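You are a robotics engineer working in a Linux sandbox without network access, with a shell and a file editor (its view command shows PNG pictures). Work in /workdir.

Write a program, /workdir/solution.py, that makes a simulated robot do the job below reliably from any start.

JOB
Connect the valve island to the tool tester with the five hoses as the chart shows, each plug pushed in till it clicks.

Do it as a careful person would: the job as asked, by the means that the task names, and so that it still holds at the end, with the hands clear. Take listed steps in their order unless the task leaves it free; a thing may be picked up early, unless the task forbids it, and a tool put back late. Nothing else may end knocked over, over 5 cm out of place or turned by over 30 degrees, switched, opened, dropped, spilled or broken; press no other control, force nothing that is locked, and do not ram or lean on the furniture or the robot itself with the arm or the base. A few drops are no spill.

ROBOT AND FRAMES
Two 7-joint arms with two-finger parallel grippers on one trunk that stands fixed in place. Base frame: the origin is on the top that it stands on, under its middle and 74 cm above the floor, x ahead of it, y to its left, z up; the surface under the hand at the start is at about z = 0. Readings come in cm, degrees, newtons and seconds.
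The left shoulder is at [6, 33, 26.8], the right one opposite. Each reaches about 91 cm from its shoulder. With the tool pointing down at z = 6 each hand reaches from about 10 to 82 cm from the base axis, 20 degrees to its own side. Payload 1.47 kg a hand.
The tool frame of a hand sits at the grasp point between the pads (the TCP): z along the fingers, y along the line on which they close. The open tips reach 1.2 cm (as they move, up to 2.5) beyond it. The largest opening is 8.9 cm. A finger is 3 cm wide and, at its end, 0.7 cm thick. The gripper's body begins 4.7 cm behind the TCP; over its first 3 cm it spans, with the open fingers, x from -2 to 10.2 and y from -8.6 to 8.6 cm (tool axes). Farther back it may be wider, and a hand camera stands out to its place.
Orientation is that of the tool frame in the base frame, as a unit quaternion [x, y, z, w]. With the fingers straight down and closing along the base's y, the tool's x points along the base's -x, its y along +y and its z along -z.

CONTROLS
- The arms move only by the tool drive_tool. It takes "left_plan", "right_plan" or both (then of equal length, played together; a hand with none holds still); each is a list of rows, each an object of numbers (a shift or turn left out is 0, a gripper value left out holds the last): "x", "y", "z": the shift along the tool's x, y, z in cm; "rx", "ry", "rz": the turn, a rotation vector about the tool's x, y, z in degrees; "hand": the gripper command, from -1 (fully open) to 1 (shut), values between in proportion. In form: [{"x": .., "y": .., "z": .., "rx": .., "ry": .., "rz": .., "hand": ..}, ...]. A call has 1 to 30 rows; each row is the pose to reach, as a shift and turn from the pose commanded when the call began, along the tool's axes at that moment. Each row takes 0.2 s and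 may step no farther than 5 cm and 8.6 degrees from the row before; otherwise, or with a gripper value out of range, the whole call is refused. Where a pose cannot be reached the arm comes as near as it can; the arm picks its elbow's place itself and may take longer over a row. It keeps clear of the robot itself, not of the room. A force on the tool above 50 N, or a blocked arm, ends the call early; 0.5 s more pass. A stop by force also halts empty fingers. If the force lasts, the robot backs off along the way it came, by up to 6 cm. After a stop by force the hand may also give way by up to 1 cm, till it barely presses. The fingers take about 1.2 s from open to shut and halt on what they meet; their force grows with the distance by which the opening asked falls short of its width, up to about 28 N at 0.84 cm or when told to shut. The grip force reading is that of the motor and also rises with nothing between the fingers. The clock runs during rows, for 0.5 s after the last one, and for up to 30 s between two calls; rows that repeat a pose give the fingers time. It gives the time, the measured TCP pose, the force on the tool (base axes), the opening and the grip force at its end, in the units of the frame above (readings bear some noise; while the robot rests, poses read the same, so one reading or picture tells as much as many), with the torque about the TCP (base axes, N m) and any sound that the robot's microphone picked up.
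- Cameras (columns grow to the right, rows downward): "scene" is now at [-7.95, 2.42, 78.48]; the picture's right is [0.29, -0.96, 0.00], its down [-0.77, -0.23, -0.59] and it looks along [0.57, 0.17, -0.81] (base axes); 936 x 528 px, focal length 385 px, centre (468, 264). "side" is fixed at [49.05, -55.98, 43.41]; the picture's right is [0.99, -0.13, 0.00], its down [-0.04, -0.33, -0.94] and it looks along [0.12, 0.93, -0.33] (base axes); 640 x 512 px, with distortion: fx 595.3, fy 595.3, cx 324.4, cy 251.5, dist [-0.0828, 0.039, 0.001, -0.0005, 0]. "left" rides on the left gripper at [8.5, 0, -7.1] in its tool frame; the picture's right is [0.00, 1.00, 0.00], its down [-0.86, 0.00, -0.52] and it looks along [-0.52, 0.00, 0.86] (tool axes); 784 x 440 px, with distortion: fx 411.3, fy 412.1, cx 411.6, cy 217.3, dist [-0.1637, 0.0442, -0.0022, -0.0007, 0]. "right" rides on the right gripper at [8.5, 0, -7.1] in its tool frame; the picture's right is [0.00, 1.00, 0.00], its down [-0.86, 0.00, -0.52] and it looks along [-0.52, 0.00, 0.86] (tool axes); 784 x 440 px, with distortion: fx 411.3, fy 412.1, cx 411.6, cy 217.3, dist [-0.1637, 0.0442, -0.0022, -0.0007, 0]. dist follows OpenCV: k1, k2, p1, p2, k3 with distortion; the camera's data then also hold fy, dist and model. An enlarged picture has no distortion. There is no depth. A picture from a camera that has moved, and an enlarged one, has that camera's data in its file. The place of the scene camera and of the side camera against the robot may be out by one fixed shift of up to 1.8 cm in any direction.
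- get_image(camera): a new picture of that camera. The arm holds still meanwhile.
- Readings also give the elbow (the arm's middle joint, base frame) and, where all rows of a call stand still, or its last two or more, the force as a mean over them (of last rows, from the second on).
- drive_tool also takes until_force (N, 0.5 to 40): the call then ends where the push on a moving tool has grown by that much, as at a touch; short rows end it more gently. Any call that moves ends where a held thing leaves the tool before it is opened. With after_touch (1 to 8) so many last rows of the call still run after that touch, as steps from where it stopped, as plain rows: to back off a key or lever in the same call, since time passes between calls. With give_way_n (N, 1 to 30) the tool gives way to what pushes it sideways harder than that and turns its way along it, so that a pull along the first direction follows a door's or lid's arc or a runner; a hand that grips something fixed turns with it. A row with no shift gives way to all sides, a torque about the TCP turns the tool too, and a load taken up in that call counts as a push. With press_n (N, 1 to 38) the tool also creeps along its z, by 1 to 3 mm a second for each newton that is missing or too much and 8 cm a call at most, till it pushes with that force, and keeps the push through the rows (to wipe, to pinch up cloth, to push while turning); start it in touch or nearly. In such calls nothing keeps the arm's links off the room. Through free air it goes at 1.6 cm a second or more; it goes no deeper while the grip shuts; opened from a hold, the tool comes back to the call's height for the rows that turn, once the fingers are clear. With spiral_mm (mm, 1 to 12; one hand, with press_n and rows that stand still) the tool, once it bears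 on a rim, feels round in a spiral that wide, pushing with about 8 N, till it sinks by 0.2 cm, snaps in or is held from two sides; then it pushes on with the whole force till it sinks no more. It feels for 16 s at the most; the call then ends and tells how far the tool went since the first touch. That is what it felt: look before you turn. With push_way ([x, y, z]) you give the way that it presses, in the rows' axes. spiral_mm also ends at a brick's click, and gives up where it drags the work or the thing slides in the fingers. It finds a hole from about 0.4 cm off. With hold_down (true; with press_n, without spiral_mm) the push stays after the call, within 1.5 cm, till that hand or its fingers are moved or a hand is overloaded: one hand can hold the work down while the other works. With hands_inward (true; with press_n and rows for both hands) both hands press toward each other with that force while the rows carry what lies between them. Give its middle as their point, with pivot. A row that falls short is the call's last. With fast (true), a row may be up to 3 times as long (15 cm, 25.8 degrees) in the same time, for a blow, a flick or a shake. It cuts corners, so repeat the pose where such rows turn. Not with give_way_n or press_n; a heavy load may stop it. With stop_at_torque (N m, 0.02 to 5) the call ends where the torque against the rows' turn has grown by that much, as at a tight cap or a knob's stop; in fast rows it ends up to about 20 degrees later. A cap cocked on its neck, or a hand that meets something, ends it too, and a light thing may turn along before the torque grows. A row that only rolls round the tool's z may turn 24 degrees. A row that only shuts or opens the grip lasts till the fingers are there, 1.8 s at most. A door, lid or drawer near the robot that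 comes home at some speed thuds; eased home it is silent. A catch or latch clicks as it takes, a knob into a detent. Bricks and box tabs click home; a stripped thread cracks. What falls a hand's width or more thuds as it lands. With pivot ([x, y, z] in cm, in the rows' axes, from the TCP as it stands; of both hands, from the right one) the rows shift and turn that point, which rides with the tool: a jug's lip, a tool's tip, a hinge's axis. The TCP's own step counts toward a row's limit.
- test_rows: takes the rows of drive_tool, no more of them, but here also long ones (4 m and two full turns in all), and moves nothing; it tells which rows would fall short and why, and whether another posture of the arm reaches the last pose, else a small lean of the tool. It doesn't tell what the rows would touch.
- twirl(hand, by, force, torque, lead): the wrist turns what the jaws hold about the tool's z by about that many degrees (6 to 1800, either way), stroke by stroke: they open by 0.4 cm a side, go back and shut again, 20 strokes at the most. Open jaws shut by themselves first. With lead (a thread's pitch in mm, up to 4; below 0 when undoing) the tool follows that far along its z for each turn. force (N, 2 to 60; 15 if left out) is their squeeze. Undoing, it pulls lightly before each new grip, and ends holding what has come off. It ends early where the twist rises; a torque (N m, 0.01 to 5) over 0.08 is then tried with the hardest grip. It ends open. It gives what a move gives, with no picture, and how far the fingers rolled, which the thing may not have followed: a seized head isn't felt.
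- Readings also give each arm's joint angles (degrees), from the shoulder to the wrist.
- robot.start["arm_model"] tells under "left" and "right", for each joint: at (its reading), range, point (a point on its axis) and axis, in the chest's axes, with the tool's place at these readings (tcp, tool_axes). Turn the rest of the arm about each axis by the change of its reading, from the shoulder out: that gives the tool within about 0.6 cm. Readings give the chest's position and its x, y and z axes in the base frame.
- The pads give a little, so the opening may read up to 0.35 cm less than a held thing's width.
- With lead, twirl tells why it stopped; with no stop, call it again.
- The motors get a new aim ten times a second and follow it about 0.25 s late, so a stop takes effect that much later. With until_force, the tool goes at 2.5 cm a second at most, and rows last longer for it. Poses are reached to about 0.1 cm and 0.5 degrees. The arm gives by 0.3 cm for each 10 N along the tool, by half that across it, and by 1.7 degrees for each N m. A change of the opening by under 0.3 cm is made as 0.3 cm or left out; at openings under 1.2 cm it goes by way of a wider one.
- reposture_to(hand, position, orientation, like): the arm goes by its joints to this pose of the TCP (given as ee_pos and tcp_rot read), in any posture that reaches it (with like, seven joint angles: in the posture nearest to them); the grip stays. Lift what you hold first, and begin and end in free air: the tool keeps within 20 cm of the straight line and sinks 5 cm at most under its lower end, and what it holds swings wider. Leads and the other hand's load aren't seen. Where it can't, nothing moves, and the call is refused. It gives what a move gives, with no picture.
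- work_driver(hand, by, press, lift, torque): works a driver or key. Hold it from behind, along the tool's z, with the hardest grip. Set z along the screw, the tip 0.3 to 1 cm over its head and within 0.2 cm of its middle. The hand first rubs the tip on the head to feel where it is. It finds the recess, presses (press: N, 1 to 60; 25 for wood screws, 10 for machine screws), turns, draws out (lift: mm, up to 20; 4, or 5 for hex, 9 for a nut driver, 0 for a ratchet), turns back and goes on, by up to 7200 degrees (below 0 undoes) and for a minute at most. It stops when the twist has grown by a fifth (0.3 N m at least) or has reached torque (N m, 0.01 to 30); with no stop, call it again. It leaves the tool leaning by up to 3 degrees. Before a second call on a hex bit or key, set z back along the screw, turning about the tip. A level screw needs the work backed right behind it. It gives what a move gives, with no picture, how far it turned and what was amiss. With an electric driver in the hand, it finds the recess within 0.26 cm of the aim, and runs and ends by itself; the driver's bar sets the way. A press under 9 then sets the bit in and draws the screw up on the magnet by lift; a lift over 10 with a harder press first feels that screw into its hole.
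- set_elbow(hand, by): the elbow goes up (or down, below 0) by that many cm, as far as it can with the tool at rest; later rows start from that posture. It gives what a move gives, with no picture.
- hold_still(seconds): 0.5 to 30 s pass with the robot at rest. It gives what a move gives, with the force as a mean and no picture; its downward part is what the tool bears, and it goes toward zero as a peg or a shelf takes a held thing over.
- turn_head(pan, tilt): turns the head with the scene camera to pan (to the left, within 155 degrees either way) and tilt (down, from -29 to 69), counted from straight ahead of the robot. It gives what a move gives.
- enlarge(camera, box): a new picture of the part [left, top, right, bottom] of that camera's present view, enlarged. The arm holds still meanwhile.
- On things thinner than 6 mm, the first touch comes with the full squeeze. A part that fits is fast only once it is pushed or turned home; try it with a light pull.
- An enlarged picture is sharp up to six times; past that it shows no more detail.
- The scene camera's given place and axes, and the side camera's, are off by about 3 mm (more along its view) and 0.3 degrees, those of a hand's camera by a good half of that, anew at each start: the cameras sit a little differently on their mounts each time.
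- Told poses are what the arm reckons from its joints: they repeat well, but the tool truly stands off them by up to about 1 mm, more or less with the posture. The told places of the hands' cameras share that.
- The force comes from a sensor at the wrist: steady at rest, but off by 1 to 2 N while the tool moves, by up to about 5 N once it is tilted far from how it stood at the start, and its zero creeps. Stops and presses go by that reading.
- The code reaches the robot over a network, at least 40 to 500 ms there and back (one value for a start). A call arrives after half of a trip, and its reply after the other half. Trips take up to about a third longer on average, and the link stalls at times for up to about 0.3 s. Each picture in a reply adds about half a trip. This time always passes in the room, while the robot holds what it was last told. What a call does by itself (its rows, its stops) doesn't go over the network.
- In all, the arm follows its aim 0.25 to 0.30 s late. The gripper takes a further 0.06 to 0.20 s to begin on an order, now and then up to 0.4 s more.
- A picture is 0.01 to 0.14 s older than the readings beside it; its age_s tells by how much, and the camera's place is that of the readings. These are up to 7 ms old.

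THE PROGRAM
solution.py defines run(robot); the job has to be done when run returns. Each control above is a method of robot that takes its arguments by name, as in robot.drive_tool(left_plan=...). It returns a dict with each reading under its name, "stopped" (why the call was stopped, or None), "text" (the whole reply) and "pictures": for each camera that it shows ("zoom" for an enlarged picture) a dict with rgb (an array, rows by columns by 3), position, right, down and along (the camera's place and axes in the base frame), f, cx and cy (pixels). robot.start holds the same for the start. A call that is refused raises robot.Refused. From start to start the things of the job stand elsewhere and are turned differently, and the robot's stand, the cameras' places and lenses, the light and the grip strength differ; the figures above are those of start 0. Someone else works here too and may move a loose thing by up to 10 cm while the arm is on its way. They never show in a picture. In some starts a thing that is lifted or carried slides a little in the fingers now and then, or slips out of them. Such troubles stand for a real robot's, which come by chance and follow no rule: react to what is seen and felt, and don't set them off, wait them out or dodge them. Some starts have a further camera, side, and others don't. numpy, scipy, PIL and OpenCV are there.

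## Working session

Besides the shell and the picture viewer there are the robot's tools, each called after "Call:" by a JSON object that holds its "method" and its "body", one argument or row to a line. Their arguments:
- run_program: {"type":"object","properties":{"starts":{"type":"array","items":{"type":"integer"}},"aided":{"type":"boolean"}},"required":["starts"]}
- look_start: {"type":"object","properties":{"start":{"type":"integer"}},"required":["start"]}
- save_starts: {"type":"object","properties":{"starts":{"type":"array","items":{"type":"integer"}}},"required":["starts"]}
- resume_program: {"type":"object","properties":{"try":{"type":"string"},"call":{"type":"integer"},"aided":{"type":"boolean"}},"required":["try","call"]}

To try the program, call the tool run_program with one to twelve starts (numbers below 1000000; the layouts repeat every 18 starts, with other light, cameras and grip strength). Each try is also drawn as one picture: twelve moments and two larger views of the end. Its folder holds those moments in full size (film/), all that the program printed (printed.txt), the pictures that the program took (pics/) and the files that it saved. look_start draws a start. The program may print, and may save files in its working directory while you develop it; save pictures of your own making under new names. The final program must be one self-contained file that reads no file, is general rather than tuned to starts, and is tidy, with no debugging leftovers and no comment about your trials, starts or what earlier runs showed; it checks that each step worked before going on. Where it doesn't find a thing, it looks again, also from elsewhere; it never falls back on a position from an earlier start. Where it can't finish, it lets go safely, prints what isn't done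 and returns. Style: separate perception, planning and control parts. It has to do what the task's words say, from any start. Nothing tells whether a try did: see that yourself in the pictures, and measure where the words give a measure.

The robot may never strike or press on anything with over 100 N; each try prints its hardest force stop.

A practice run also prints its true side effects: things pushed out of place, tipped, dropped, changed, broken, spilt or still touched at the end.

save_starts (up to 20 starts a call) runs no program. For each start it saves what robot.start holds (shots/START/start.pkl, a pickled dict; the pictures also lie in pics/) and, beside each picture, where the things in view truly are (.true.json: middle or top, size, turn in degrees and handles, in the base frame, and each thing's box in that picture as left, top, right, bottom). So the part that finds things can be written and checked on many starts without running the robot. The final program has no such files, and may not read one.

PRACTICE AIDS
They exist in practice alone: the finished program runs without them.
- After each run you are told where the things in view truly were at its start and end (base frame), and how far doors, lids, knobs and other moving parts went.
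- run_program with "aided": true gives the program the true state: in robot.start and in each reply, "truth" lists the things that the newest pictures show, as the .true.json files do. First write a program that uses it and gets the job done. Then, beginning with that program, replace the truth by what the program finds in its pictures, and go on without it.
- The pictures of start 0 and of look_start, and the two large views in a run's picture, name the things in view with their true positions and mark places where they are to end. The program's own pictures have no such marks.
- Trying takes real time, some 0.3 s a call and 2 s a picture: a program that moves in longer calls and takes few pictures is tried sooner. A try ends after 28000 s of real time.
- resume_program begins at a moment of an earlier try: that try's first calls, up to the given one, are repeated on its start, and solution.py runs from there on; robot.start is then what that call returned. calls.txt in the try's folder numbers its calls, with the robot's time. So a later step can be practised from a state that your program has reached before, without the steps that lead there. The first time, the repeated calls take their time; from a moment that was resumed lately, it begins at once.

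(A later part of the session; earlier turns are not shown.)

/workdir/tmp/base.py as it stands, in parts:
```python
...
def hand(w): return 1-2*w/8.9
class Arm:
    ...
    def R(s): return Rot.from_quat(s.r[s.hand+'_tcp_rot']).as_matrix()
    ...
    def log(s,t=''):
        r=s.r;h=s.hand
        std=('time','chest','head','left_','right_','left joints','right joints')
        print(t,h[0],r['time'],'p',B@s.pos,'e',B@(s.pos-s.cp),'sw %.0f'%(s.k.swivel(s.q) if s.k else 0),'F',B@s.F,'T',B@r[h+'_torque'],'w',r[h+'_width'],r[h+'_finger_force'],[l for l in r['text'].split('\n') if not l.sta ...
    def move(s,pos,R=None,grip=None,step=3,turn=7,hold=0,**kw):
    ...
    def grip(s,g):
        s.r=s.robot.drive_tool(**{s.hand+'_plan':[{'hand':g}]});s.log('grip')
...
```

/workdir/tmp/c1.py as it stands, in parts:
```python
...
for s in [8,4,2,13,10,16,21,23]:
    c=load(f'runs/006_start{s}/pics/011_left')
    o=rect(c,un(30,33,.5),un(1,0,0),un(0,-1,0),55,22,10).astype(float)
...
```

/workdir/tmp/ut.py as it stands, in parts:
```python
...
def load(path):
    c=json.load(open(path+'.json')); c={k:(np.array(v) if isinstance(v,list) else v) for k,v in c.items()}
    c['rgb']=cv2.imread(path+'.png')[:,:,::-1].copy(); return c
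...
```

```bash
mkdir -p /workdir/src; cd /workdir/src; cat > 1_geometry.py <<'E'
"""Connect the valve island to the tool tester with five hoses, as the chart shows.

The left arm does the work and its hand camera does the looking. It finds the ports and reads
their labels and the chart, draws the hoses aside into lanes, so that no finished loop comes to
lie on a loose hose, and then pushes each hose's plugs into their ports till they click.

Lengths are in cm, angles in degrees and forces in newtons. Places are given in the bench frame:
the base frame turned about z, so that x points out of the ports and y along their row.
"""
from dataclasses import dataclass, field

import cv2
import numpy as np
from scipy import ndimage
from scipy.optimize import linear_sum_assignment
from scipy.spatial.transform import Rotation

# The parts.
HOSE_COUNT = 5
HOSE_LENGTH = 47.0          # between the middles of its plugs
NIPPLE_LENGTH = 1.3
BODY_LENGTH = 2.7
BODY_WIDTH = 1.44
RING_RADII = (0.73, 1.0)    # the steel ring round a port
RING_HEIGHT = 0.3
HOLE_RADIUS = 0.37

# The hand.
FULL_OPENING = 8.9
FINGER_END = 2.5            # how far nearly shut fingers reach beyond the TCP
FINGER_HALF_WIDTH = 1.5
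FINGER_THICKNESS = 0.7
CAMERA_PLACE = np.array([8.5, 0.0, -7.1])
CAMERA_TILT = 31.1

UP = np.array([0.0, 0.0, 1.0])


# ----------------------------------------------------------------------------------------------
# Geometry
# ----------------------------------------------------------------------------------------------

def turn_about_z(angle):
    return Rotation.from_euler("z", angle, degrees=True).as_matrix()


def direction_of(heading):
    return np.array([np.cos(np.radians(heading)), np.sin(np.radians(heading))])


def heading_of(direction):
    return float(np.degrees(np.arctan2(direction[1], direction[0])))


def wrapped(angle):
    return (angle + 180.0) % 360.0 - 180.0


def tool_axes(heading, lean=0.0, roll=0.0):
    """Fingers down with the camera toward heading; the wrist leans that way and rolls about it."""
    turn = Rotation.from_euler("ZXY", [heading, roll, lean], degrees=True)
    return turn.as_matrix() @ np.diag([1.0, -1.0, -1.0])


@dataclass
class Pose:
    position: np.ndarray
    axes: np.ndarray

    @classmethod
    def placing(cls, tool_point, place, axes):
        """The pose with these axes that brings a point of the tool to a place."""
        return cls(np.asarray(place, float) - axes @ tool_point, axes)

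    @classmethod
    def viewing(cls, place, tilt, heading=0.0):
        """The pose that has the hand camera at a place, looking tilt off the vertical."""
        return cls.placing(CAMERA_PLACE, place, tool_axes(heading, tilt - CAMERA_TILT))

    def shifted(self, shift):
        return Pose(self.position + shift, self.axes)

    def apply(self, tool_points):
        return self.position + np.asarray(tool_points) @ self.axes.T


class Camera:
    """A picture with the place and the lens that it was taken with."""

    def __init__(self, picture, frame):
        self.rgb = np.asarray(picture["rgb"], np.float32)
        self.position = np.asarray(picture["position"], float) @ frame
        self.axes = np.array([picture["right"], picture["down"], picture["along"]], float) @ frame
        self.focal = np.array([picture["f"], picture.get("fy", picture["f"])], float)
        self.centre = np.array([picture["cx"], picture["cy"]], float)
        self.lens = np.asarray(picture.get("dist", np.zeros(5)), float)
        self.free_rows = self.rgb.shape[0]

    def project(self, points):
        """The pixels of points; those far outside the view come out negative."""
        local = (np.asarray(points) - self.position) @ self.axes.T
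        depth = np.maximum(local[..., 2], 1e-3)
        x, y = local[..., 0] / depth, local[..., 1] / depth
        outside = x * x + y * y > 2.5
        x, y = np.where(outside, 0.0, x), np.where(outside, 0.0, y)
        r2 = x * x + y * y
        k1, k2, p1, p2, k3 = self.lens
        radial = 1 + r2 * (k1 + r2 * (k2 + r2 * k3))
        bent = np.stack([x * radial + 2 * p1 * x * y + p2 * (r2 + 2 * x * x),
                         y * radial + 2 * p2 * x * y + p1 * (r2 + 2 * y * y)], axis=-1)
        return np.where(outside[..., None], -100.0, bent * self.focal + self.centre)

    def sample(self, points):
        """The colours seen at a grid of points, and which of the points are in free view."""
        pixels = self.project(points).astype(np.float32)
        colours = cv2.remap(self.rgb, pixels, None, cv2.INTER_LINEAR, borderMode=cv2.BORDER_REPLICATE)
        limits = (self.rgb.shape[1] - 1, self.free_rows - 1)
        return colours, np.all((pixels >= 0) & (pixels <= limits), axis=-1)


def grid(origin, row_axis, rows, column_axis, columns):
    """Points on a plane, as an array of rows by columns by 3."""
    return (np.asarray(origin, float) + np.multiply.outer(rows, row_axis)[:, None]
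            + np.multiply.outer(columns, column_axis)[None])


class ArmModel:
    """The kinematics of one arm, in the base frame."""

    def __init__(self, model, chest):
        self.home = np.array(model["at"], float)
        self.limits = np.array(model["range"], float)
        self.points = np.array(model["point"], float) + chest
        self.axes = np.array(model["axis"], float)
        self.axes /= np.linalg.norm(self.axes, axis=1, keepdims=True)
        self.tool = Pose(np.array(model["tcp"], float) + chest,
                         Rotation.from_matrix(np.array(model["tool_axes"]).T).as_matrix())

    def chain(self, joints):
        """The joints' points and axes, and the tool's pose."""
        turns = Rotation.from_rotvec(self.axes * np.radians(joints - self.home)[:, None]).as_matrix()
        rotation, shift, points, axes = np.eye(3), np.zeros(3), [], []
        for point, axis, turn in zip(self.points, self.axes, turns):
            points.append(rotation @ point + shift)
            axes.append(rotation @ axis)
            shift = shift + rotation @ (point - turn @ point)
            rotation = rotation @ turn
        tool = Pose(rotation @ self.tool.position + shift, rotation @ self.tool.axes)
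        return np.array(points), np.array(axes), tool

    def swivel(self, joints):
        """How far the elbow is swung to the right about the line from shoulder to wrist."""
        shoulder, elbow, wrist = self.chain(joints)[0][[1, 3, 5]]
        line = (wrist - shoulder) / np.linalg.norm(wrist - shoulder)
        top = UP - line * line[2]
        return np.degrees(np.arctan2((elbow - shoulder) @ np.cross(line, top), (elbow - shoulder) @ top))

    def solve(self, pose, swivel, joints):
        """The joint angles near the given ones that reach a pose with that swivel, or None."""
        joints = np.array(joints, float)
        for _ in range(60):
            points, axes, tool = self.chain(joints)
            present = self.swivel(joints)
            error = np.r_[pose.position - tool.position,
                          30 * Rotation.from_matrix(pose.axes @ tool.axes.T).as_rotvec(),
                          20 * np.radians(wrapped(swivel - present))]
            if np.abs(error).max() < 0.05:
                return wrapped(joints)
            jacobian = np.zeros((7, 7))
            jacobian[:3] = np.cross(axes, tool.position - points).T
            jacobian[3:6] = 30 * axes.T
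            for joint in range(4):
                jacobian[6, joint] = 2000 * (self.swivel(joints + 0.01 * np.eye(7)[joint]) - present)
            step = np.degrees(np.linalg.solve(jacobian.T @ jacobian + np.eye(7), jacobian.T @ error))
            joints += step * min(1.0, 15 / np.abs(step).max())
        return None


E
cat > 2_perception.py <<'E'
# ----------------------------------------------------------------------------------------------
# Perception: colours
# ----------------------------------------------------------------------------------------------

COLOURS = ("red", "yellow", "green", "blue", "black")
HUES = np.array([0.0, 52.0, 138.0, 220.0])
BRASS = COLOURS.index("yellow")
BLACK = COLOURS.index("black")
PLAIN = -1


def disc(diameter):
    size = int(round(diameter)) // 2 * 2 + 1
    return cv2.getStructuringElement(cv2.MORPH_ELLIPSE, (size, size))


def opened(mask, diameter):
    return cv2.morphologyEx(mask.astype(np.uint8), cv2.MORPH_OPEN, disc(diameter)) > 0


def white_of(colours):
    """The colour of the pale ground among some colours."""
    colours = colours.reshape(-1, 3)
    darkest = colours.min(axis=1)
    return np.median(colours[darkest >= 0.8 * np.percentile(darkest, 92)], axis=0) + 1.0


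def classify(relative, level=1.0):
    """Each pixel's index in COLOURS, or PLAIN, from its colour relative to the ground's white."""
    hue, saturation, value = cv2.split(cv2.cvtColor(relative.astype(np.float32), cv2.COLOR_RGB2HSV))
    vivid = (saturation > 0.42) & (saturation * value > 0.17 * level)
    nearest = np.abs(wrapped(hue[..., None] - HUES)).argmin(axis=-1)
    return np.where(vivid, nearest, np.where(value < 0.52 * level, BLACK, PLAIN))


# ----------------------------------------------------------------------------------------------
# Perception: the ports and their labels
# ----------------------------------------------------------------------------------------------

@dataclass(eq=False)
class Port:
    place: np.ndarray           # the middle of its hole, on the box's face
    label: tuple = None


def ring_match(camera, x, ys, zs):
    """How much each point of an upright plane looks like the middle of a port (rows are z)."""
    step = ys[1] - ys[0]
    colours, seen = camera.sample(grid([x, 0, 0], UP, zs, [0, 1, 0], ys))
    brightness = np.log(colours.min(axis=-1) + 12.0)
    sight = camera.position - (x, ys.mean(), zs.mean())
    parallax = -RING_HEIGHT * sight[1:] / sight[0]
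    half = int(1.45 / step)
    dz, dy = np.mgrid[-half:half + 1, -half:half + 1] * step
    radius = np.hypot(dy - parallax[0], dz - parallax[1])
    pattern = ((radius > RING_RADII[0]) & (radius < RING_RADII[1])) - 1.0 * (np.hypot(dy, dz) < HOLE_RADIUS)
    pattern = ndimage.gaussian_filter(pattern, 0.06 / step).astype(np.float32)
    padded = cv2.copyMakeBorder(brightness, half, half, half, half, cv2.BORDER_REPLICATE)
    return np.where(seen, cv2.matchTemplate(padded, pattern, cv2.TM_CCOEFF_NORMED), 0.0)


def ring_volume(cameras, xs, ys, zs):
    """The views' mean ring match over a block of space, indexed by x, z and y."""
    return np.array([np.mean([ring_match(camera, x, ys, zs) for camera in cameras], axis=0) for x in xs])


def find_port_rows(cameras, xs, ys, zs):
    """The two best rows of evenly spaced rings, in the order of y, or None."""
    volume = ndimage.maximum_filter(ring_volume(cameras, xs, ys, zs), (1, 2, 2))
    step, rows = ys[1] - ys[0], []
    for _ in range(2):
        best = (-1.0, None)
        for pitch in np.arange(2.8, 4.6, 0.05):
            shifts = np.round(np.arange(HOSE_COUNT) * pitch / step).astype(int)
            span = len(ys) - shifts[-1]
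            score = sum(np.minimum(volume[..., shift:shift + span], 0.6) for shift in shifts) / HOSE_COUNT
            i, k, j = np.unravel_index(score.argmax(), score.shape)
            if score[i, k, j] > best[0]:
                best = (score[i, k, j], np.array([[xs[i], ys[j + shift], zs[k]] for shift in shifts]))
        score, row = best
        if score < 0.36:
            return None
        rows.append(row)
        volume[..., (ys > row[0, 1] - 2.5) & (ys < row[-1, 1] + 2.5)] = -1.0
    return sorted(rows, key=lambda row: row[0, 1])


def refine_port_row(cameras, row):
    """The row's ports as two close views show them, or None."""
    places = []
    for x, y, z in row:
        xs = x + np.arange(-1.5, 1.51, 0.1)
        ys, zs = y + np.arange(-2.4, 2.41, 0.05), z + np.arange(-2.7, 2.71, 0.05)
        volume = ring_volume(cameras, xs, ys, zs)
        i, k, j = ndimage.center_of_mass(np.maximum(volume - 0.93 * volume.max(), 0))
        if not volume.max() > 0.4:
            return None
        places.append([xs[0] + 0.1 * i, ys[0] + 0.05 * j, zs[0] + 0.05 * k])
    places, order = np.array(places), np.arange(len(row))
    slope, start = np.polyfit(order, places, 1)
    line = start + np.outer(order, slope)
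    line[:, 2] = places[:, 2].mean()
    return line if np.abs(line - places).max() < 0.4 else None


def lettering(patch):
    """The pale lettering on a dark patch: its picture at a fixed size, and its width by height."""
    grey = cv2.normalize(cv2.GaussianBlur(patch.min(axis=-1), (0, 0), 0.8), None, 0, 255, cv2.NORM_MINMAX)
    _, ink = cv2.threshold(grey.astype(np.uint8), 0, 1, cv2.THRESH_OTSU)
    _, marks, stats, _ = cv2.connectedComponentsWithStats(ink)
    heights = stats[1:, cv2.CC_STAT_HEIGHT]
    if len(heights) == 0:
        return np.zeros((20, 60)), 1.0
    letters = np.isin(marks, 1 + np.flatnonzero(heights > 0.6 * heights.max()))
    left, top, width, height = cv2.boundingRect(letters.astype(np.uint8))
    picture = cv2.resize(grey[top:top + height, left:left + width], (60, 20), interpolation=cv2.INTER_AREA)
    picture = ndimage.gaussian_filter(picture, 1.0)
    picture -= picture.mean()
    return picture / (np.linalg.norm(picture) + 1e-6), width / height


def port_label(camera, place, pitch):
    """The lettering above a port."""
    points = grid(place, UP, np.arange(3.35, 1.15, -0.03), [0, 1, 0], np.arange(-pitch / 2, pitch / 2, 0.03))
    return lettering(camera.sample(points)[0])


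def label_likeness(one, other):
    return float((one[0] * other[0]).sum() - 0.3 * abs(np.log(one[1] / other[1])))


def plug_colour_at(camera, port, white):
    """The colour of the plug that stands out of a port, or PLAIN."""
    points = grid(port.place + 0.5 * UP, [1, 0, 0], np.arange(1.2, 2.4, 0.1), [0, 1, 0], np.arange(-0.4, 0.41, 0.1))
    classes = classify(camera.sample(points)[0] / white, 0.6)
    shares = [(classes == colour).mean() for colour in range(len(COLOURS))]
    return int(np.argmax(shares)) if max(shares) > 0.5 else PLAIN


# ----------------------------------------------------------------------------------------------
# Perception: the chart
# ----------------------------------------------------------------------------------------------

def box_corners(mask):
    """The corners of a roughly upright box: top left, top right, bottom right, bottom left."""
    rows, columns = np.nonzero(mask)
    picks = [np.argmin(columns + rows), np.argmax(columns - rows),
             np.argmax(columns + rows), np.argmin(columns - rows)]
    return np.float32([[columns[pick], rows[pick]] for pick in picks])


def chart_label(colours, mask):
    """The lettering in one of the chart's boxes."""
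    corners = box_corners(mask)
    height = 80
    width = int(height * np.linalg.norm(corners[1] - corners[0]) / np.linalg.norm(corners[3] - corners[0]))
    upright = np.float32([[0, 0], [width, 0], [width, height], [0, height]])
    patch = cv2.warpPerspective(colours, cv2.getPerspectiveTransform(corners, upright), (width, height))
    return lettering(patch[4:-4, 4:-4])


def read_chart(camera, middle):
    """The chart's lines near a place, by colour: each joins two lettered boxes."""
    scale = 10.0
    points = grid(middle, [-0.45, 0, 0.89], np.arange(24, -24, -1 / scale), [0, 1, 0], np.arange(-40, 40, 1 / scale))
    colours, seen = camera.sample(points)
    relative = colours / white_of(colours[seen])
    darkest = cv2.GaussianBlur(relative.min(axis=-1), (0, 0), 1.0)
    paper = cv2.morphologyEx(darkest, cv2.MORPH_CLOSE, disc(5.5 * scale))
    ink = darkest < 0.74 * paper
    gaps, _ = ndimage.label(~ink)
    ink |= (np.bincount(gaps.ravel()) < 9 * scale ** 2)[gaps]
    classes = classify(relative, paper)
    figures, count = ndimage.label(ink)
    lines = {}
    for number in 1 + np.flatnonzero(np.bincount(figures.ravel())[1:] > 25 * scale ** 2):
        figure = figures == number
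        thick = cv2.morphologyEx(figure.astype(np.uint8), cv2.MORPH_OPEN, np.ones((19, 19), np.uint8)) > 0
        boxes, count = ndimage.label(thick)
        if count != 2 or not seen[ndimage.binary_dilation(figure, iterations=2)].all():
            continue
        masks = [boxes == 1, boxes == 2]
        if any(not 0.85 < cv2.contourArea(box_corners(mask)) / mask.sum() < 1.1 for mask in masks):
            continue
        bar = classes[ndimage.binary_erosion(figure & ~thick, iterations=2)]
        votes = np.bincount(bar[bar != PLAIN], minlength=len(COLOURS))
        if votes.max() > max(0.6 * len(bar), 2 * scale ** 2):
            lines[int(votes.argmax())] = [chart_label(colours, mask) for mask in masks]
    return lines


def match_chart(lines, ports):
    """For each colour its two ports, the one with the greater y first; None if a label is unclear."""
    ends = [(colour, label) for colour, labels in lines.items() for label in labels]
    likeness = np.array([[label_likeness(label, port.label) for port in ports] for _, label in ends])
    rows, columns = linear_sum_assignment(-likeness)
    if likeness[rows, columns].min() < 0.4:
        return None
    wiring = {}
    for row, column in zip(rows, columns):
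        wiring.setdefault(ends[row][0], []).append(ports[column])
    return {colour: sorted(pair, key=lambda port: -port.place[1]) for colour, pair in wiring.items()}


# ----------------------------------------------------------------------------------------------
# Perception: hoses and plugs on the table
# ----------------------------------------------------------------------------------------------

@dataclass(eq=False)
class Plug:
    colour: int
    middle: np.ndarray          # of its body
    direction: np.ndarray       # toward its tip
    hose: np.ndarray = field(default=None, repr=False)      # points along its hose
    covered: float = 0.0        # how much of that hose lies under other hoses

    @property
    def tip(self):
        return self.middle + self.direction * (BODY_LENGTH / 2 + NIPPLE_LENGTH)


def patch_points(along, across):
    """Points of a rectangle in a plug's or a finger's own axes."""
    return np.array([(a, b) for a in np.linspace(*along) for b in across])


def placed(points, middle, direction):
    """Such points on the table, for one or for many places and directions."""
    middle, direction = np.asarray(middle)[..., None, :], np.asarray(direction)[..., None, :]
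    return middle + points[:, :1] * direction + points[:, 1:] * (direction[..., ::-1] * (-1, 1))


class TableMap:
    """The table as seen from straight above, with each spot's colour."""

    TRACE_STEP = 0.4
    BODY = patch_points((-1.3, 1.3, 9), (-0.58, -0.3, 0.3, 0.58))
    NIPPLE = patch_points((1.95, 2.5, 3), (-0.15, 0.15))
    TAIL = patch_points((-4.4, -2.9, 4), (-0.12, 0.12))
    FERRULE = patch_points((-2.05, -1.85, 2), (-0.1, 0.1))
    AROUND = np.vstack([patch_points((-1.1, 1.1, 4), (-0.92, 0.92)),
                        patch_points((1.7, 2.0, 2), (-0.58, 0.58)),
                        patch_points((-2.0, -1.7, 2), (-0.62, 0.62))])

    def __init__(self, camera, corner, size, scale, on_table):
        self.corner, self.scale = np.asarray(corner, float), scale
        xs, ys = (np.arange(int(length * scale)) / scale for length in size)
        points = grid([*self.corner, BODY_WIDTH / 2], [1, 0, 0], xs, [0, 1, 0], ys)
        colours, seen = camera.sample(points)
        self.seen = seen & on_table(points[..., :2])
        self.white = white_of(colours[self.seen]) if self.seen.any() else np.full(3, 255.0)
        relative = cv2.GaussianBlur(colours / self.white, (0, 0), 0.7)
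        darkest = np.where(self.seen, relative.min(axis=-1), 0).astype(np.float32)
        level = cv2.blur(cv2.morphologyEx(darkest, cv2.MORPH_CLOSE, disc(3.5 * scale)), (5, 5))
        classes = np.where(self.seen, classify(relative, np.maximum(level, 0.3)), PLAIN)
        solid = (classes != BLACK) | opened(classes == BLACK, 0.3 * scale)
        self.classes = np.where(solid, classes, PLAIN)
        self.layers = [ndimage.gaussian_filter((self.classes == colour).astype(np.float32), 0.09 * scale)
                       for colour in range(len(COLOURS))]
        self.things = sum(self.layers)

    def read(self, layer, points, order=1):
        indices = np.moveaxis((np.asarray(points) - self.corner) * self.scale, -1, 0)
        return ndimage.map_coordinates(layer, indices, order=order, output=float)

    def sees(self, points):
        return self.read(self.seen, points, order=0) > 0

    def others(self, colour, points):
        """How far each point is taken up by something of another colour."""
        return self.read(self.things, points) - self.read(self.layers[colour], points)

    def plug_score(self, colour, middles, directions):
        def share(layer, points):
            return self.read(layer, placed(points, middles, directions)).mean(axis=-1)

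        own = self.layers[colour]
        body = 0.7 * share(own, self.BODY) + 0.3 * share(self.things, self.BODY)
        return (body - 0.7 * share(own, self.AROUND) + 0.25 * share(self.layers[BRASS], self.NIPPLE)
                + 0.15 * share(own, self.TAIL) - 0.15 * share(own, self.FERRULE))

    def fit_plug(self, colour, middle):
        """The best fit of a plug near a place: its score and the plug."""
        heading, score = 0.0, 0.0
        for reach, turn, turns in ((0.6, 180.0, 31), (0.24, 12.0, 9), (0.08, 4.0, 9)):
            steps = np.linspace(-reach, reach, 7)
            dx, dy, dh = (part.ravel() for part in np.meshgrid(steps, steps, np.linspace(-turn, turn, turns)))
            middles = middle + np.column_stack([dx, dy])
            scores = self.plug_score(colour, middles, direction_of(heading + dh).T)
            best = scores.argmax()
            middle, heading, score = middles[best], heading + dh[best], scores[best]
        return score, Plug(colour, middle, direction_of(heading))

    def plugs(self, colour):
        """The plugs of one colour that lie in view, each with its hose traced."""
        bulk = ndimage.gaussian_filter(self.layers[colour], 0.5 * self.scale)
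        peaks = np.argwhere((bulk == ndimage.maximum_filter(bulk, int(1.5 * self.scale))) & (bulk > 0.52))
        peaks = sorted(peaks, key=lambda peak: -bulk[tuple(peak)])[:8]
        fits = [self.fit_plug(colour, self.corner + peak / self.scale) for peak in peaks]
        found = []
        for score, plug in sorted(fits, key=lambda fit: -fit[0]):
            apart = all(np.linalg.norm(plug.middle - other.middle) > 1.3 for other in found)
            if score > 0.75 and apart and len(found) < 2:
                self.trace(plug)
                found.append(plug)
        return found

    def trace(self, plug):
        """Follow a plug's hose as far as it is in view, also under other hoses."""
        own = self.layers[plug.colour]
        point, heading = plug.middle - 2.4 * plug.direction, heading_of(-plug.direction)
        turns, ahead = np.arange(-16.0, 16.1, 2.0), np.array([0.4, 0.9, 1.4, 2.0])
        path, last_seen = [point], 0
        while len(path) * self.TRACE_STEP < HOSE_LENGTH - 5 and (len(path) - last_seen) * self.TRACE_STEP < 8:
            directions = direction_of(heading + turns).T
            points = placed(np.array([(a, b) for a in ahead for b in (-0.2, 0, 0.2)]), point, directions)
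            scores = (self.read(own, points) + 0.2 * self.read(self.things, points)).mean(axis=-1)
            best = np.argmax(scores - 0.004 * np.abs(turns))
            point, heading = point + self.TRACE_STEP * directions[best], heading + turns[best]
            path.append(point)
            if self.read(own, [point])[0] > 0.5:
                last_seen = len(path)
        plug.hose = np.array(path[:max(last_seen, 1)])
        plug.covered = self.TRACE_STEP * float((self.others(plug.colour, plug.hose) > 0.5).sum())


def table_outline(camera, corner, size):
    """Points round the part of the table that a picture shows."""
    scale = 3.0
    xs, ys = (np.arange(int(length * scale)) / scale for length in size)
    colours, seen = camera.sample(grid([*corner, 0.0], [1, 0, 0], xs, [0, 1, 0], ys))
    darkest = (colours / white_of(colours[seen])).min(axis=-1)
    pale = cv2.morphologyEx((seen & (darkest > 0.68)).astype(np.uint8), cv2.MORPH_CLOSE, disc(1.6 * scale))
    parts, _ = ndimage.label(opened(pale, 2.5 * scale))
    table = parts == 1 + np.bincount(parts.ravel(), minlength=2)[1:].argmax()
    return cv2.convexHull((corner + np.argwhere(table) / scale).astype(np.float32))[:, 0]


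def held_tip(camera, hand, depth):
    """Where along the tool's x the held plug's nipple ends, if its axis lies at that depth."""
    along = np.arange(-5.5, -1.0, 0.02)
    points = hand.apply(grid([0, 0, depth], [1, 0, 0], along, [0, 1, 0], np.arange(-0.6, 0.61, 0.04)))
    colours = cv2.GaussianBlur(camera.sample(points)[0], (0, 0), 1.2)
    red, green, blue = np.moveaxis(colours + 4.0, -1, 0)
    brass = (blue < 0.55 * green) & (green < 1.05 * red) & (green > 0.5 * red)
    width = ndimage.median_filter(brass.sum(axis=1) * 0.04, 7)
    rows = np.flatnonzero(width > 0.3)
    return along[rows[0]] if len(rows) > 10 and rows[0] > 0 else None


E
cd ..; cat > tmp/lib.py <<'E'
import json,cv2,numpy as np,glob,time,pickle
exec(open('/workdir/src/1_geometry.py').read()+open('/workdir/src/2_perception.py').read())
np.set_printoptions(precision=2,suppress=True,linewidth=200)
F=turn_about_z(-45)
def cam(path,rows=None,frame=F):
    c=json.load(open(path+'.json'));c['rgb']=cv2.imread(path+'.png')[:,:,::-1].copy()
    c=Camera(c,frame)
    if rows:c.free_rows=rows
    return c
def pics(run,kind=''): return [p[:-4] for p in sorted(glob.glob(f'/workdir/runs/{run}/pics/*{kind}.png'))]
PAL=np.array([[0,0,255],[0,220,255],[0,180,0],[255,60,0],[0,0,0],[255,255,255]],np.uint8)
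def draw(m,plugs):
    im=PAL[m.classes].copy();im[~m.seen]=(200,200,200)
    def px(p): return tuple(int(round(v)) for v in ((p-m.corner)*m.scale)[::-1])
    for p in plugs:
        cv2.polylines(im,[np.array([px(q) for q in p.hose])],False,(255,0,255),1)
        cv2.arrowedLine(im,px(p.middle),px(p.tip+p.direction),(255,0,255),2)
    return im
E
cat > tmp/t1.py <<'E'
exec(open('tmp/lib.py').read())
ims=[]
for s in [8,4,2,13,10,16,21,23]:
    P=pics(f'006_start{s}','left');Z=pics(f'006_start{s}','zoom')
    t=time.time()
    ov=cam(P[3],275)
    out=table_outline(ov,np.array([0,5.]),(45,100))
    hull=out
    def on(p):
        e=np.roll(hull,-1,0)-hull;nrm=np.c_[e[:,1],-e[:,0]];nrm/=np.linalg.norm(nrm,axis=1)[:,None]
        return (((p@nrm.T)-(hull*nrm).sum(1)).max(-1)<3)&(p[...,0]>face)
    rows=[]
    for a,b,y0 in ((P[4],P[5],35),(P[6],P[7],58)):
        r=find_port_rows([cam(a),cam(b)],np.arange(2,11,.5),np.arange(30,95,.15),np.arange(1.5,8,.15))
    t1=time.time()-t
    g=np.array([[6,50+3.6*(i-2),4.2] for i in range(5)])
    r=find_port_rows([cam(P[4]),cam(P[6]),ov],np.arange(2,11,.5),np.arange(30,95,.15),np.arange(1.5,8,.15))
    print(s,None if r is None else [x[[0,4]].ravel() for x in r],t1)
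    if r is None: continue
    t=time.time()
    A=refine_port_row([cam(Z[1]),cam(P[5])],r[0]);B=refine_port_row([cam(Z[2]),cam(P[7])],r[1])
    print('  ',None if A is None else A[[0,4]].ravel(),None if B is None else B[[0,4]].ravel(),time.time()-t)
    face=A[0,0]+.2
    ports=[Port(p,port_label(cam(Z[1]),p,3.6)) for p in A]+[Port(p,port_label(cam(Z[2]),p,3.6)) for p in B]
    t=time.time();lines=read_chart(cam(P[2],280),[face-20,58,18]);print('   lines',list(lines),time.time()-t)
    w=match_chart(lines,ports)
    if w: print('  ',{COLOURS[c]:[ports.index(p) for p in v] for c,v in w.items()},'min',min(max(label_likeness(l,p.label) for p in ports) for v in lines.values() for l in v))
    t=time.time();m=TableMap(ov,(4,15),(33,82),10,on);t1=time.time()-t
    pl=[p for c in range(5) for p in m.plugs(c)]
    print('  ',len(pl),[(COLOURS[p.colour][:3],len(p.hose),round(p.covered,1)) for p in pl],t1,time.time()-t)
    ims.append(draw(m,pl))
cv2.imwrite('tmp/ov.png',np.vstack([np.hstack(ims[i:i+2]) for i in range(0,len(ims)-1,2)]))
E
python3 tmp/t1.py
```

```text
8 None 0.6258513927459717
4 [array([ 7.  , 43.35,  4.2 ,  7.  , 57.75,  4.2 ]), array([ 7. , 66.6,  4.2,  7. , 81. ,  4.2])] 0.5742895603179932
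   [ 6.78 43.31  4.05  6.72 57.88  4.05] [ 6.72 66.32  4.09  6.85 80.84  4.09] 1.488196611404419
   lines [3, 2, 0, 1] 0.4071786403656006
   {'blue': [6, 0], 'green': [5, 1], 'red': [8, 2], 'yellow': [9, 3]} min 0.867474699565927
   10 [('red', 104, 0.0), ('red', 104, 0.0), ('yel', 104, 0.0), ('yel', 104, 0.0), ('gre', 103, 0.0), ('gre', 103, 0.0), ('blu', 104, 0.0), ('blu', 104, 0.0), ('bla', 104, 0.0), ('bla', 104, 0.0)] 0.19268441200256348 0.4907093048095703
2 None 0.4845297336578369
13 None 0.4970698356628418
10 None 0.48912835121154785
16 None 0.4971902370452881
21 None 0.49625587463378906
23 [array([ 7.  , 43.65,  3.9 ,  7.  , 58.05,  3.9 ]), array([ 7.  , 66.9 ,  4.05,  7.  , 81.45,  4.05])] 0.5344493389129639
   [ 7.01 43.65  4.05  7.05 58.04  4.05] [ 6.97 66.67  4.14  7.1  81.01  4.14] 1.5480706691741943
   lines [3, 2, 0, 1, 4] 0.29250502586364746
   {'blue': [6, 0], 'green': [5, 1], 'red': [8, 2], 'yellow': [9, 3], 'black': [7, 4]} min 0.748936767341879
   10 [('red', 104, 0.0), ('red', 104, 0.0), ('yel', 104, 0.0), ('yel', 104, 0.0), ('gre', 103, 1.2), ('gre', 103, 1.2), ('blu', 103, 1.2), ('blu', 104, 1.2), ('bla', 104, 0.0), ('bla', 104, 0.0)] 0.22843647003173828 0.5585236549377441
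```

```bash
cd /workdir; cat > tmp/t2.py <<'E'
exec(open('tmp/lib.py').read())
ims=[]
for s in [8,4,2,13,10,16,21,23]:
    P=pics(f'006_start{s}','left');Z=pics(f'006_start{s}','zoom')
    ys,zs=np.arange(35,90,.1),np.arange(0,9,.1)
    o=[]
    for c in (cam(P[3],275),cam(P[4])):
        r=ring_match(c,6.5,ys,zs)
        im=c.sample(grid([6.5,0,0],UP,zs,[0,1,0],ys))[0][::-1,:,::-1]
        o.append(np.vstack([im,np.dstack([np.clip(r[::-1],0,1)*255]*3)]))
        pk=r[(r==ndimage.maximum_filter(r,15))];print(s,np.sort(pk)[::-1][:14])
    ims.append(np.hstack(o))
cv2.imwrite('tmp/ov.png',np.vstack(ims).astype(np.uint8))
E
python3 tmp/t2.py
```

```text
8 [0.41 0.41 0.4  0.4  0.34 0.34 0.34 0.32 0.32 0.32 0.31 0.31 0.3  0.3 ]
8 [0.69 0.68 0.65 0.64 0.62 0.61 0.6  0.6  0.6  0.3  0.29 0.29 0.28 0.28]
4 [0.42 0.42 0.41 0.4  0.39 0.38 0.36 0.36 0.36 0.35 0.35 0.34 0.34 0.33]
4 [0.65 0.63 0.61 0.58 0.55 0.52 0.52 0.49 0.48 0.33 0.32 0.31 0.3  0.29]
2 [0.56 0.56 0.56 0.53 0.52 0.47 0.47 0.46 0.41 0.4  0.39 0.36 0.35 0.34]
2 [0.65 0.63 0.62 0.61 0.6  0.6  0.59 0.57 0.55 0.55 0.32 0.31 0.28 0.27]
13 [0.55 0.39 0.38 0.33 0.33 0.32 0.32 0.31 0.31 0.31 0.29 0.29 0.28 0.28]
13 [0.7  0.7  0.68 0.62 0.6  0.57 0.57 0.57 0.54 0.28 0.28 0.26 0.26 0.26]
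10 [0.52 0.44 0.38 0.36 0.36 0.32 0.31 0.3  0.3  0.29 0.28 0.28 0.27 0.26]
10 [0.69 0.68 0.66 0.64 0.58 0.57 0.55 0.55 0.53 0.31 0.29 0.26 0.26 0.26]
16 [0.57 0.54 0.47 0.44 0.4  0.37 0.33 0.31 0.31 0.3  0.3  0.3  0.29 0.29]
16 [0.62 0.62 0.61 0.61 0.56 0.53 0.53 0.48 0.31 0.29 0.28 0.26 0.25 0.24]
21 [0.4  0.4  0.37 0.35 0.35 0.35 0.35 0.33 0.33 0.31 0.29 0.29 0.28 0.28]
21 [0.66 0.66 0.64 0.63 0.56 0.53 0.48 0.48 0.46 0.3  0.29 0.29 0.28 0.28]
23 [0.53 0.43 0.42 0.41 0.4  0.4  0.39 0.38 0.35 0.34 0.32 0.31 0.3  0.29]
23 [0.65 0.61 0.61 0.54 0.52 0.51 0.51 0.5  0.48 0.29 0.29 0.28 0.27 0.27]
```

View /workdir/tmp/ov.png

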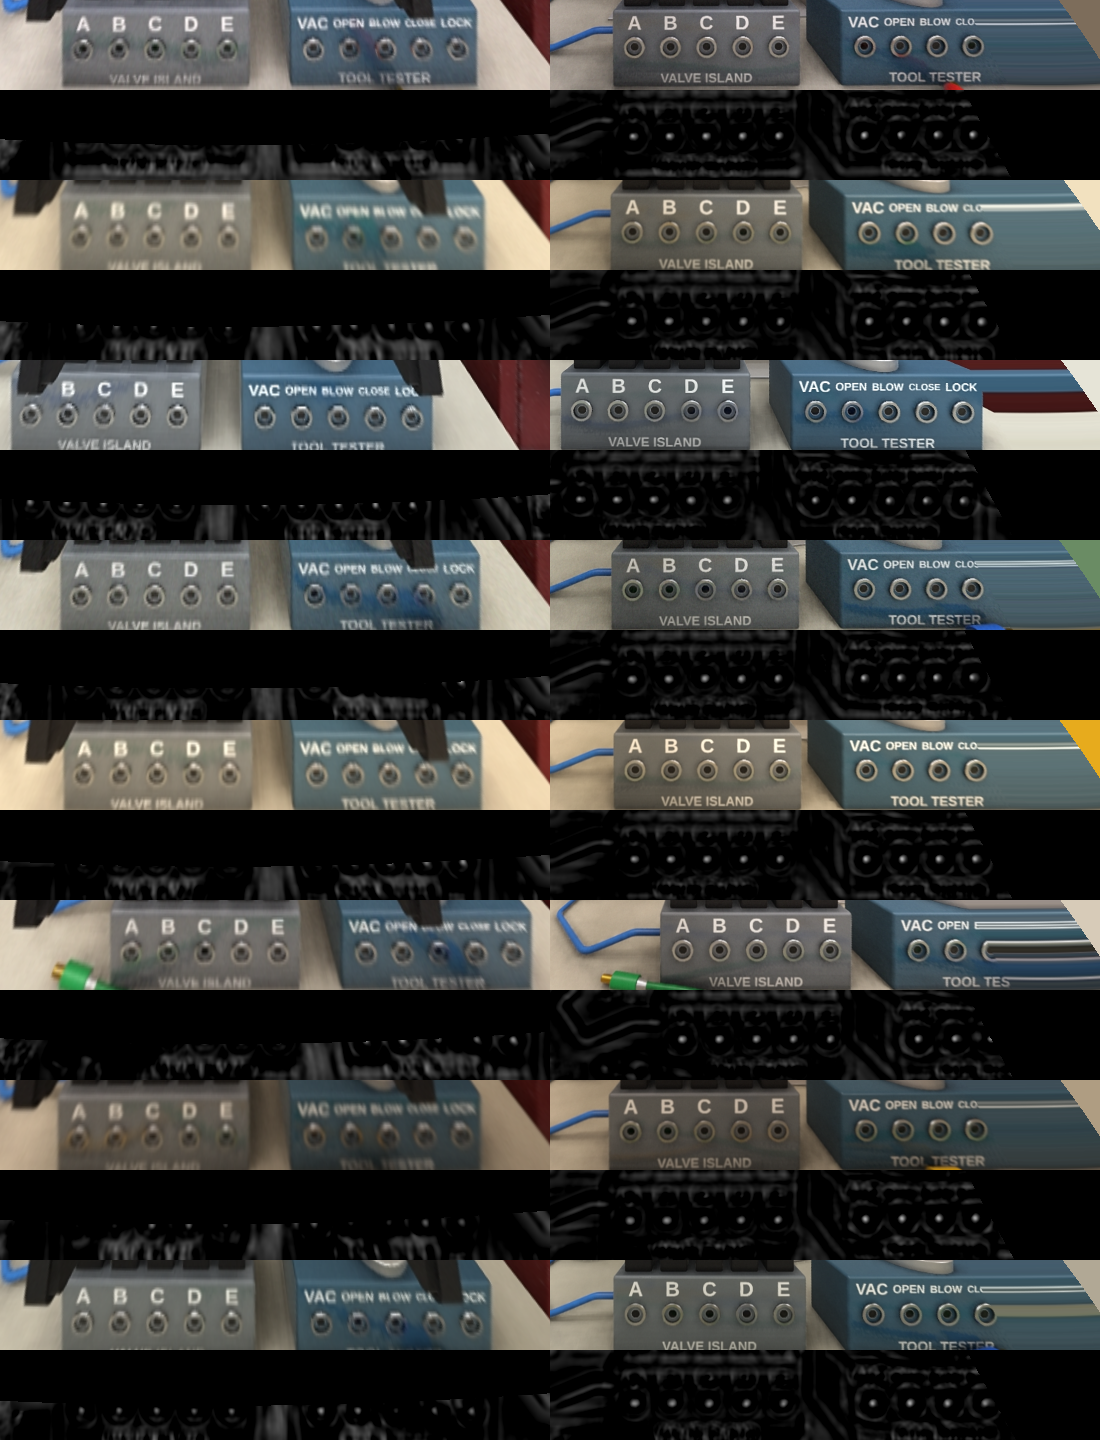

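```bash
cd /workdir; cat > tmp/e6.py <<'E'
def run(robot):
    L=Arm(robot,'left');R=Arm(robot,'right')
    R.move([45,-5,25],tool(90,0),grip=hand(2.6));R.grip(hand(2.6))
    robot.enlarge(camera='side',box=[100,60,420,316])
    R.grip(hand(1.4));robot.enlarge(camera='side',box=[100,60,420,316])
    R.move([45,-5,25],tool(0,0));robot.enlarge(camera='side',box=[100,60,420,316])
    print(R.pos,R.R)
E
cat tmp/kin.py tmp/base.py tmp/e6.py > solution.py
```

```text
(no output)
```

Call:
{"method": "run_program", "body": {
  "starts": [0]
}}

```text
start 0: the program ran to its end; ended at 9 s after 7 calls; force stops 0; side effects: none; picture: runs/007_start0/film.png
truly, at the start (base frame, cm): blue hose middle [48.4, 36.0, 0.4]; blue hose plug middle [32.3, 19.8, 0.7], turned 134.0 degrees; blue hose plug middle [65.0, 51.7, 0.7], turned 130.0 degrees; green hose middle [46.1, 23.0, 0.4]; green hose plug middle [33.9, 3.7, 0.7], turned 148.0 degrees; green hose plug middle [60.5, 40.8, 0.7], turned 135.0 degrees; red hose middle [64.4, 19.7, 0.4]; red hose plug middle [47.7, 4.1, 0.7], turned 133.0 degrees; red hose plug middle [81.3, 35.1, 0.7], turned 133.0 degrees; yellow hose middle [55.3, 23.1, 0.5]; yellow hose plug middle [42.5, 4.1, 0.7], turned 143.0 degrees; yellow hose plug middle [66.7, 42.8, 0.7], turned 151.0 degrees; black hose middle [60.4, 28.0, 0.4]; black hose plug middle [41.9, 14.6, 0.7], turned -55.0 degrees; black hose plug middle [77.8, 42.6, 0.7], turned -47.0 degrees; air line chart middle [30.6, 54.4, 16.8], turned 62.0 degrees
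truly, at the end (base frame, cm): blue hose middle [48.4, 36.0, 0.4]; blue hose plug middle [32.3, 19.8, 0.7], turned 134.0 degrees; blue hose plug middle [65.0, 51.7, 0.7], turned 130.0 degrees; green hose middle [46.1, 23.0, 0.4]; green hose plug middle [33.9, 3.7, 0.7], turned 148.0 degrees; green hose plug middle [60.5, 40.8, 0.7], turned 135.0 degrees; red hose middle [64.4, 19.7, 0.4]; red hose plug middle [47.7, 4.1, 0.7], turned 133.0 degrees; red hose plug middle [81.3, 35.1, 0.7], turned 133.0 degrees; yellow hose middle [55.3, 23.1, 0.5]; yellow hose plug middle [42.5, 4.1, 0.7], turned 143.0 degrees; yellow hose plug middle [66.7, 42.8, 0.7], turned 151.0 degrees; black hose middle [60.4, 28.0, 0.4]; black hose plug middle [41.9, 14.6, 0.7], turned -55.0 degrees; black hose plug middle [77.8, 42.6, 0.7], turned -47.0 degrees; air line chart middle [30.6, 54.4, 16.8], turned 62.0 degrees
move r 3.3 p [28.26 35.38 24.99] e [-0.02  0.02 -0.01] sw 0 F [-0.35  0.49  0.3 ] T [0.08 0.05 0.01] w 2.55 0.0 []
grip r 4.2 p [28.24 35.33 24.97] e [-0.04 -0.03 -0.03] sw 0 F [-0.23  0.07  0.11] T [0.01 0.04 0.  ] w 2.55 0.1 []
grip r 5.6 p [28.22 35.32 24.98] e [-0.06 -0.04 -0.02] sw 0 F [-0.19 -0.08 -0.05] T [-0.03  0.01  0.  ] w 1.37 0.1 []
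move r 9.0 p [28.28 35.33 24.96] e [-0.   -0.03 -0.04] sw 0 F [ 0.07 -0.07 -0.1 ] T [-0.01 -0.01  0.  ] w 1.37 0.1 []
[44.98 -4.98 24.96] [[ 1. -0. -0.]
 [-0. -1.  0.]
 [-0.  0. -1.]]
```

```bash
cd /workdir; cat > tmp/t3.py <<'E'
exec(open('tmp/lib.py').read())
o=[]
for p in pics('007_start0','zoom'):
    c=cam(p,frame=np.eye(3));s=25
    im=c.sample(grid([45,-5,25],UP,np.arange(14,-4,-1/s),[1,0,0],np.arange(-12,12,1/s)))[0][:,:,::-1].astype(np.uint8).copy()
    for v in range(-12,12,2): cv2.line(im,((v+12)*s,0),((v+12)*s,999),(0,255,0) if v else (0,0,255),1)
    for v in range(-4,14,2): cv2.line(im,(0,(14-v)*s),(999,(14-v)*s),(0,255,0) if v else (0,0,255),1)
    o.append(im)
cv2.imwrite('tmp/ov.png',np.hstack(o))
E
python3 tmp/t3.py
```

```text
(no output)
```

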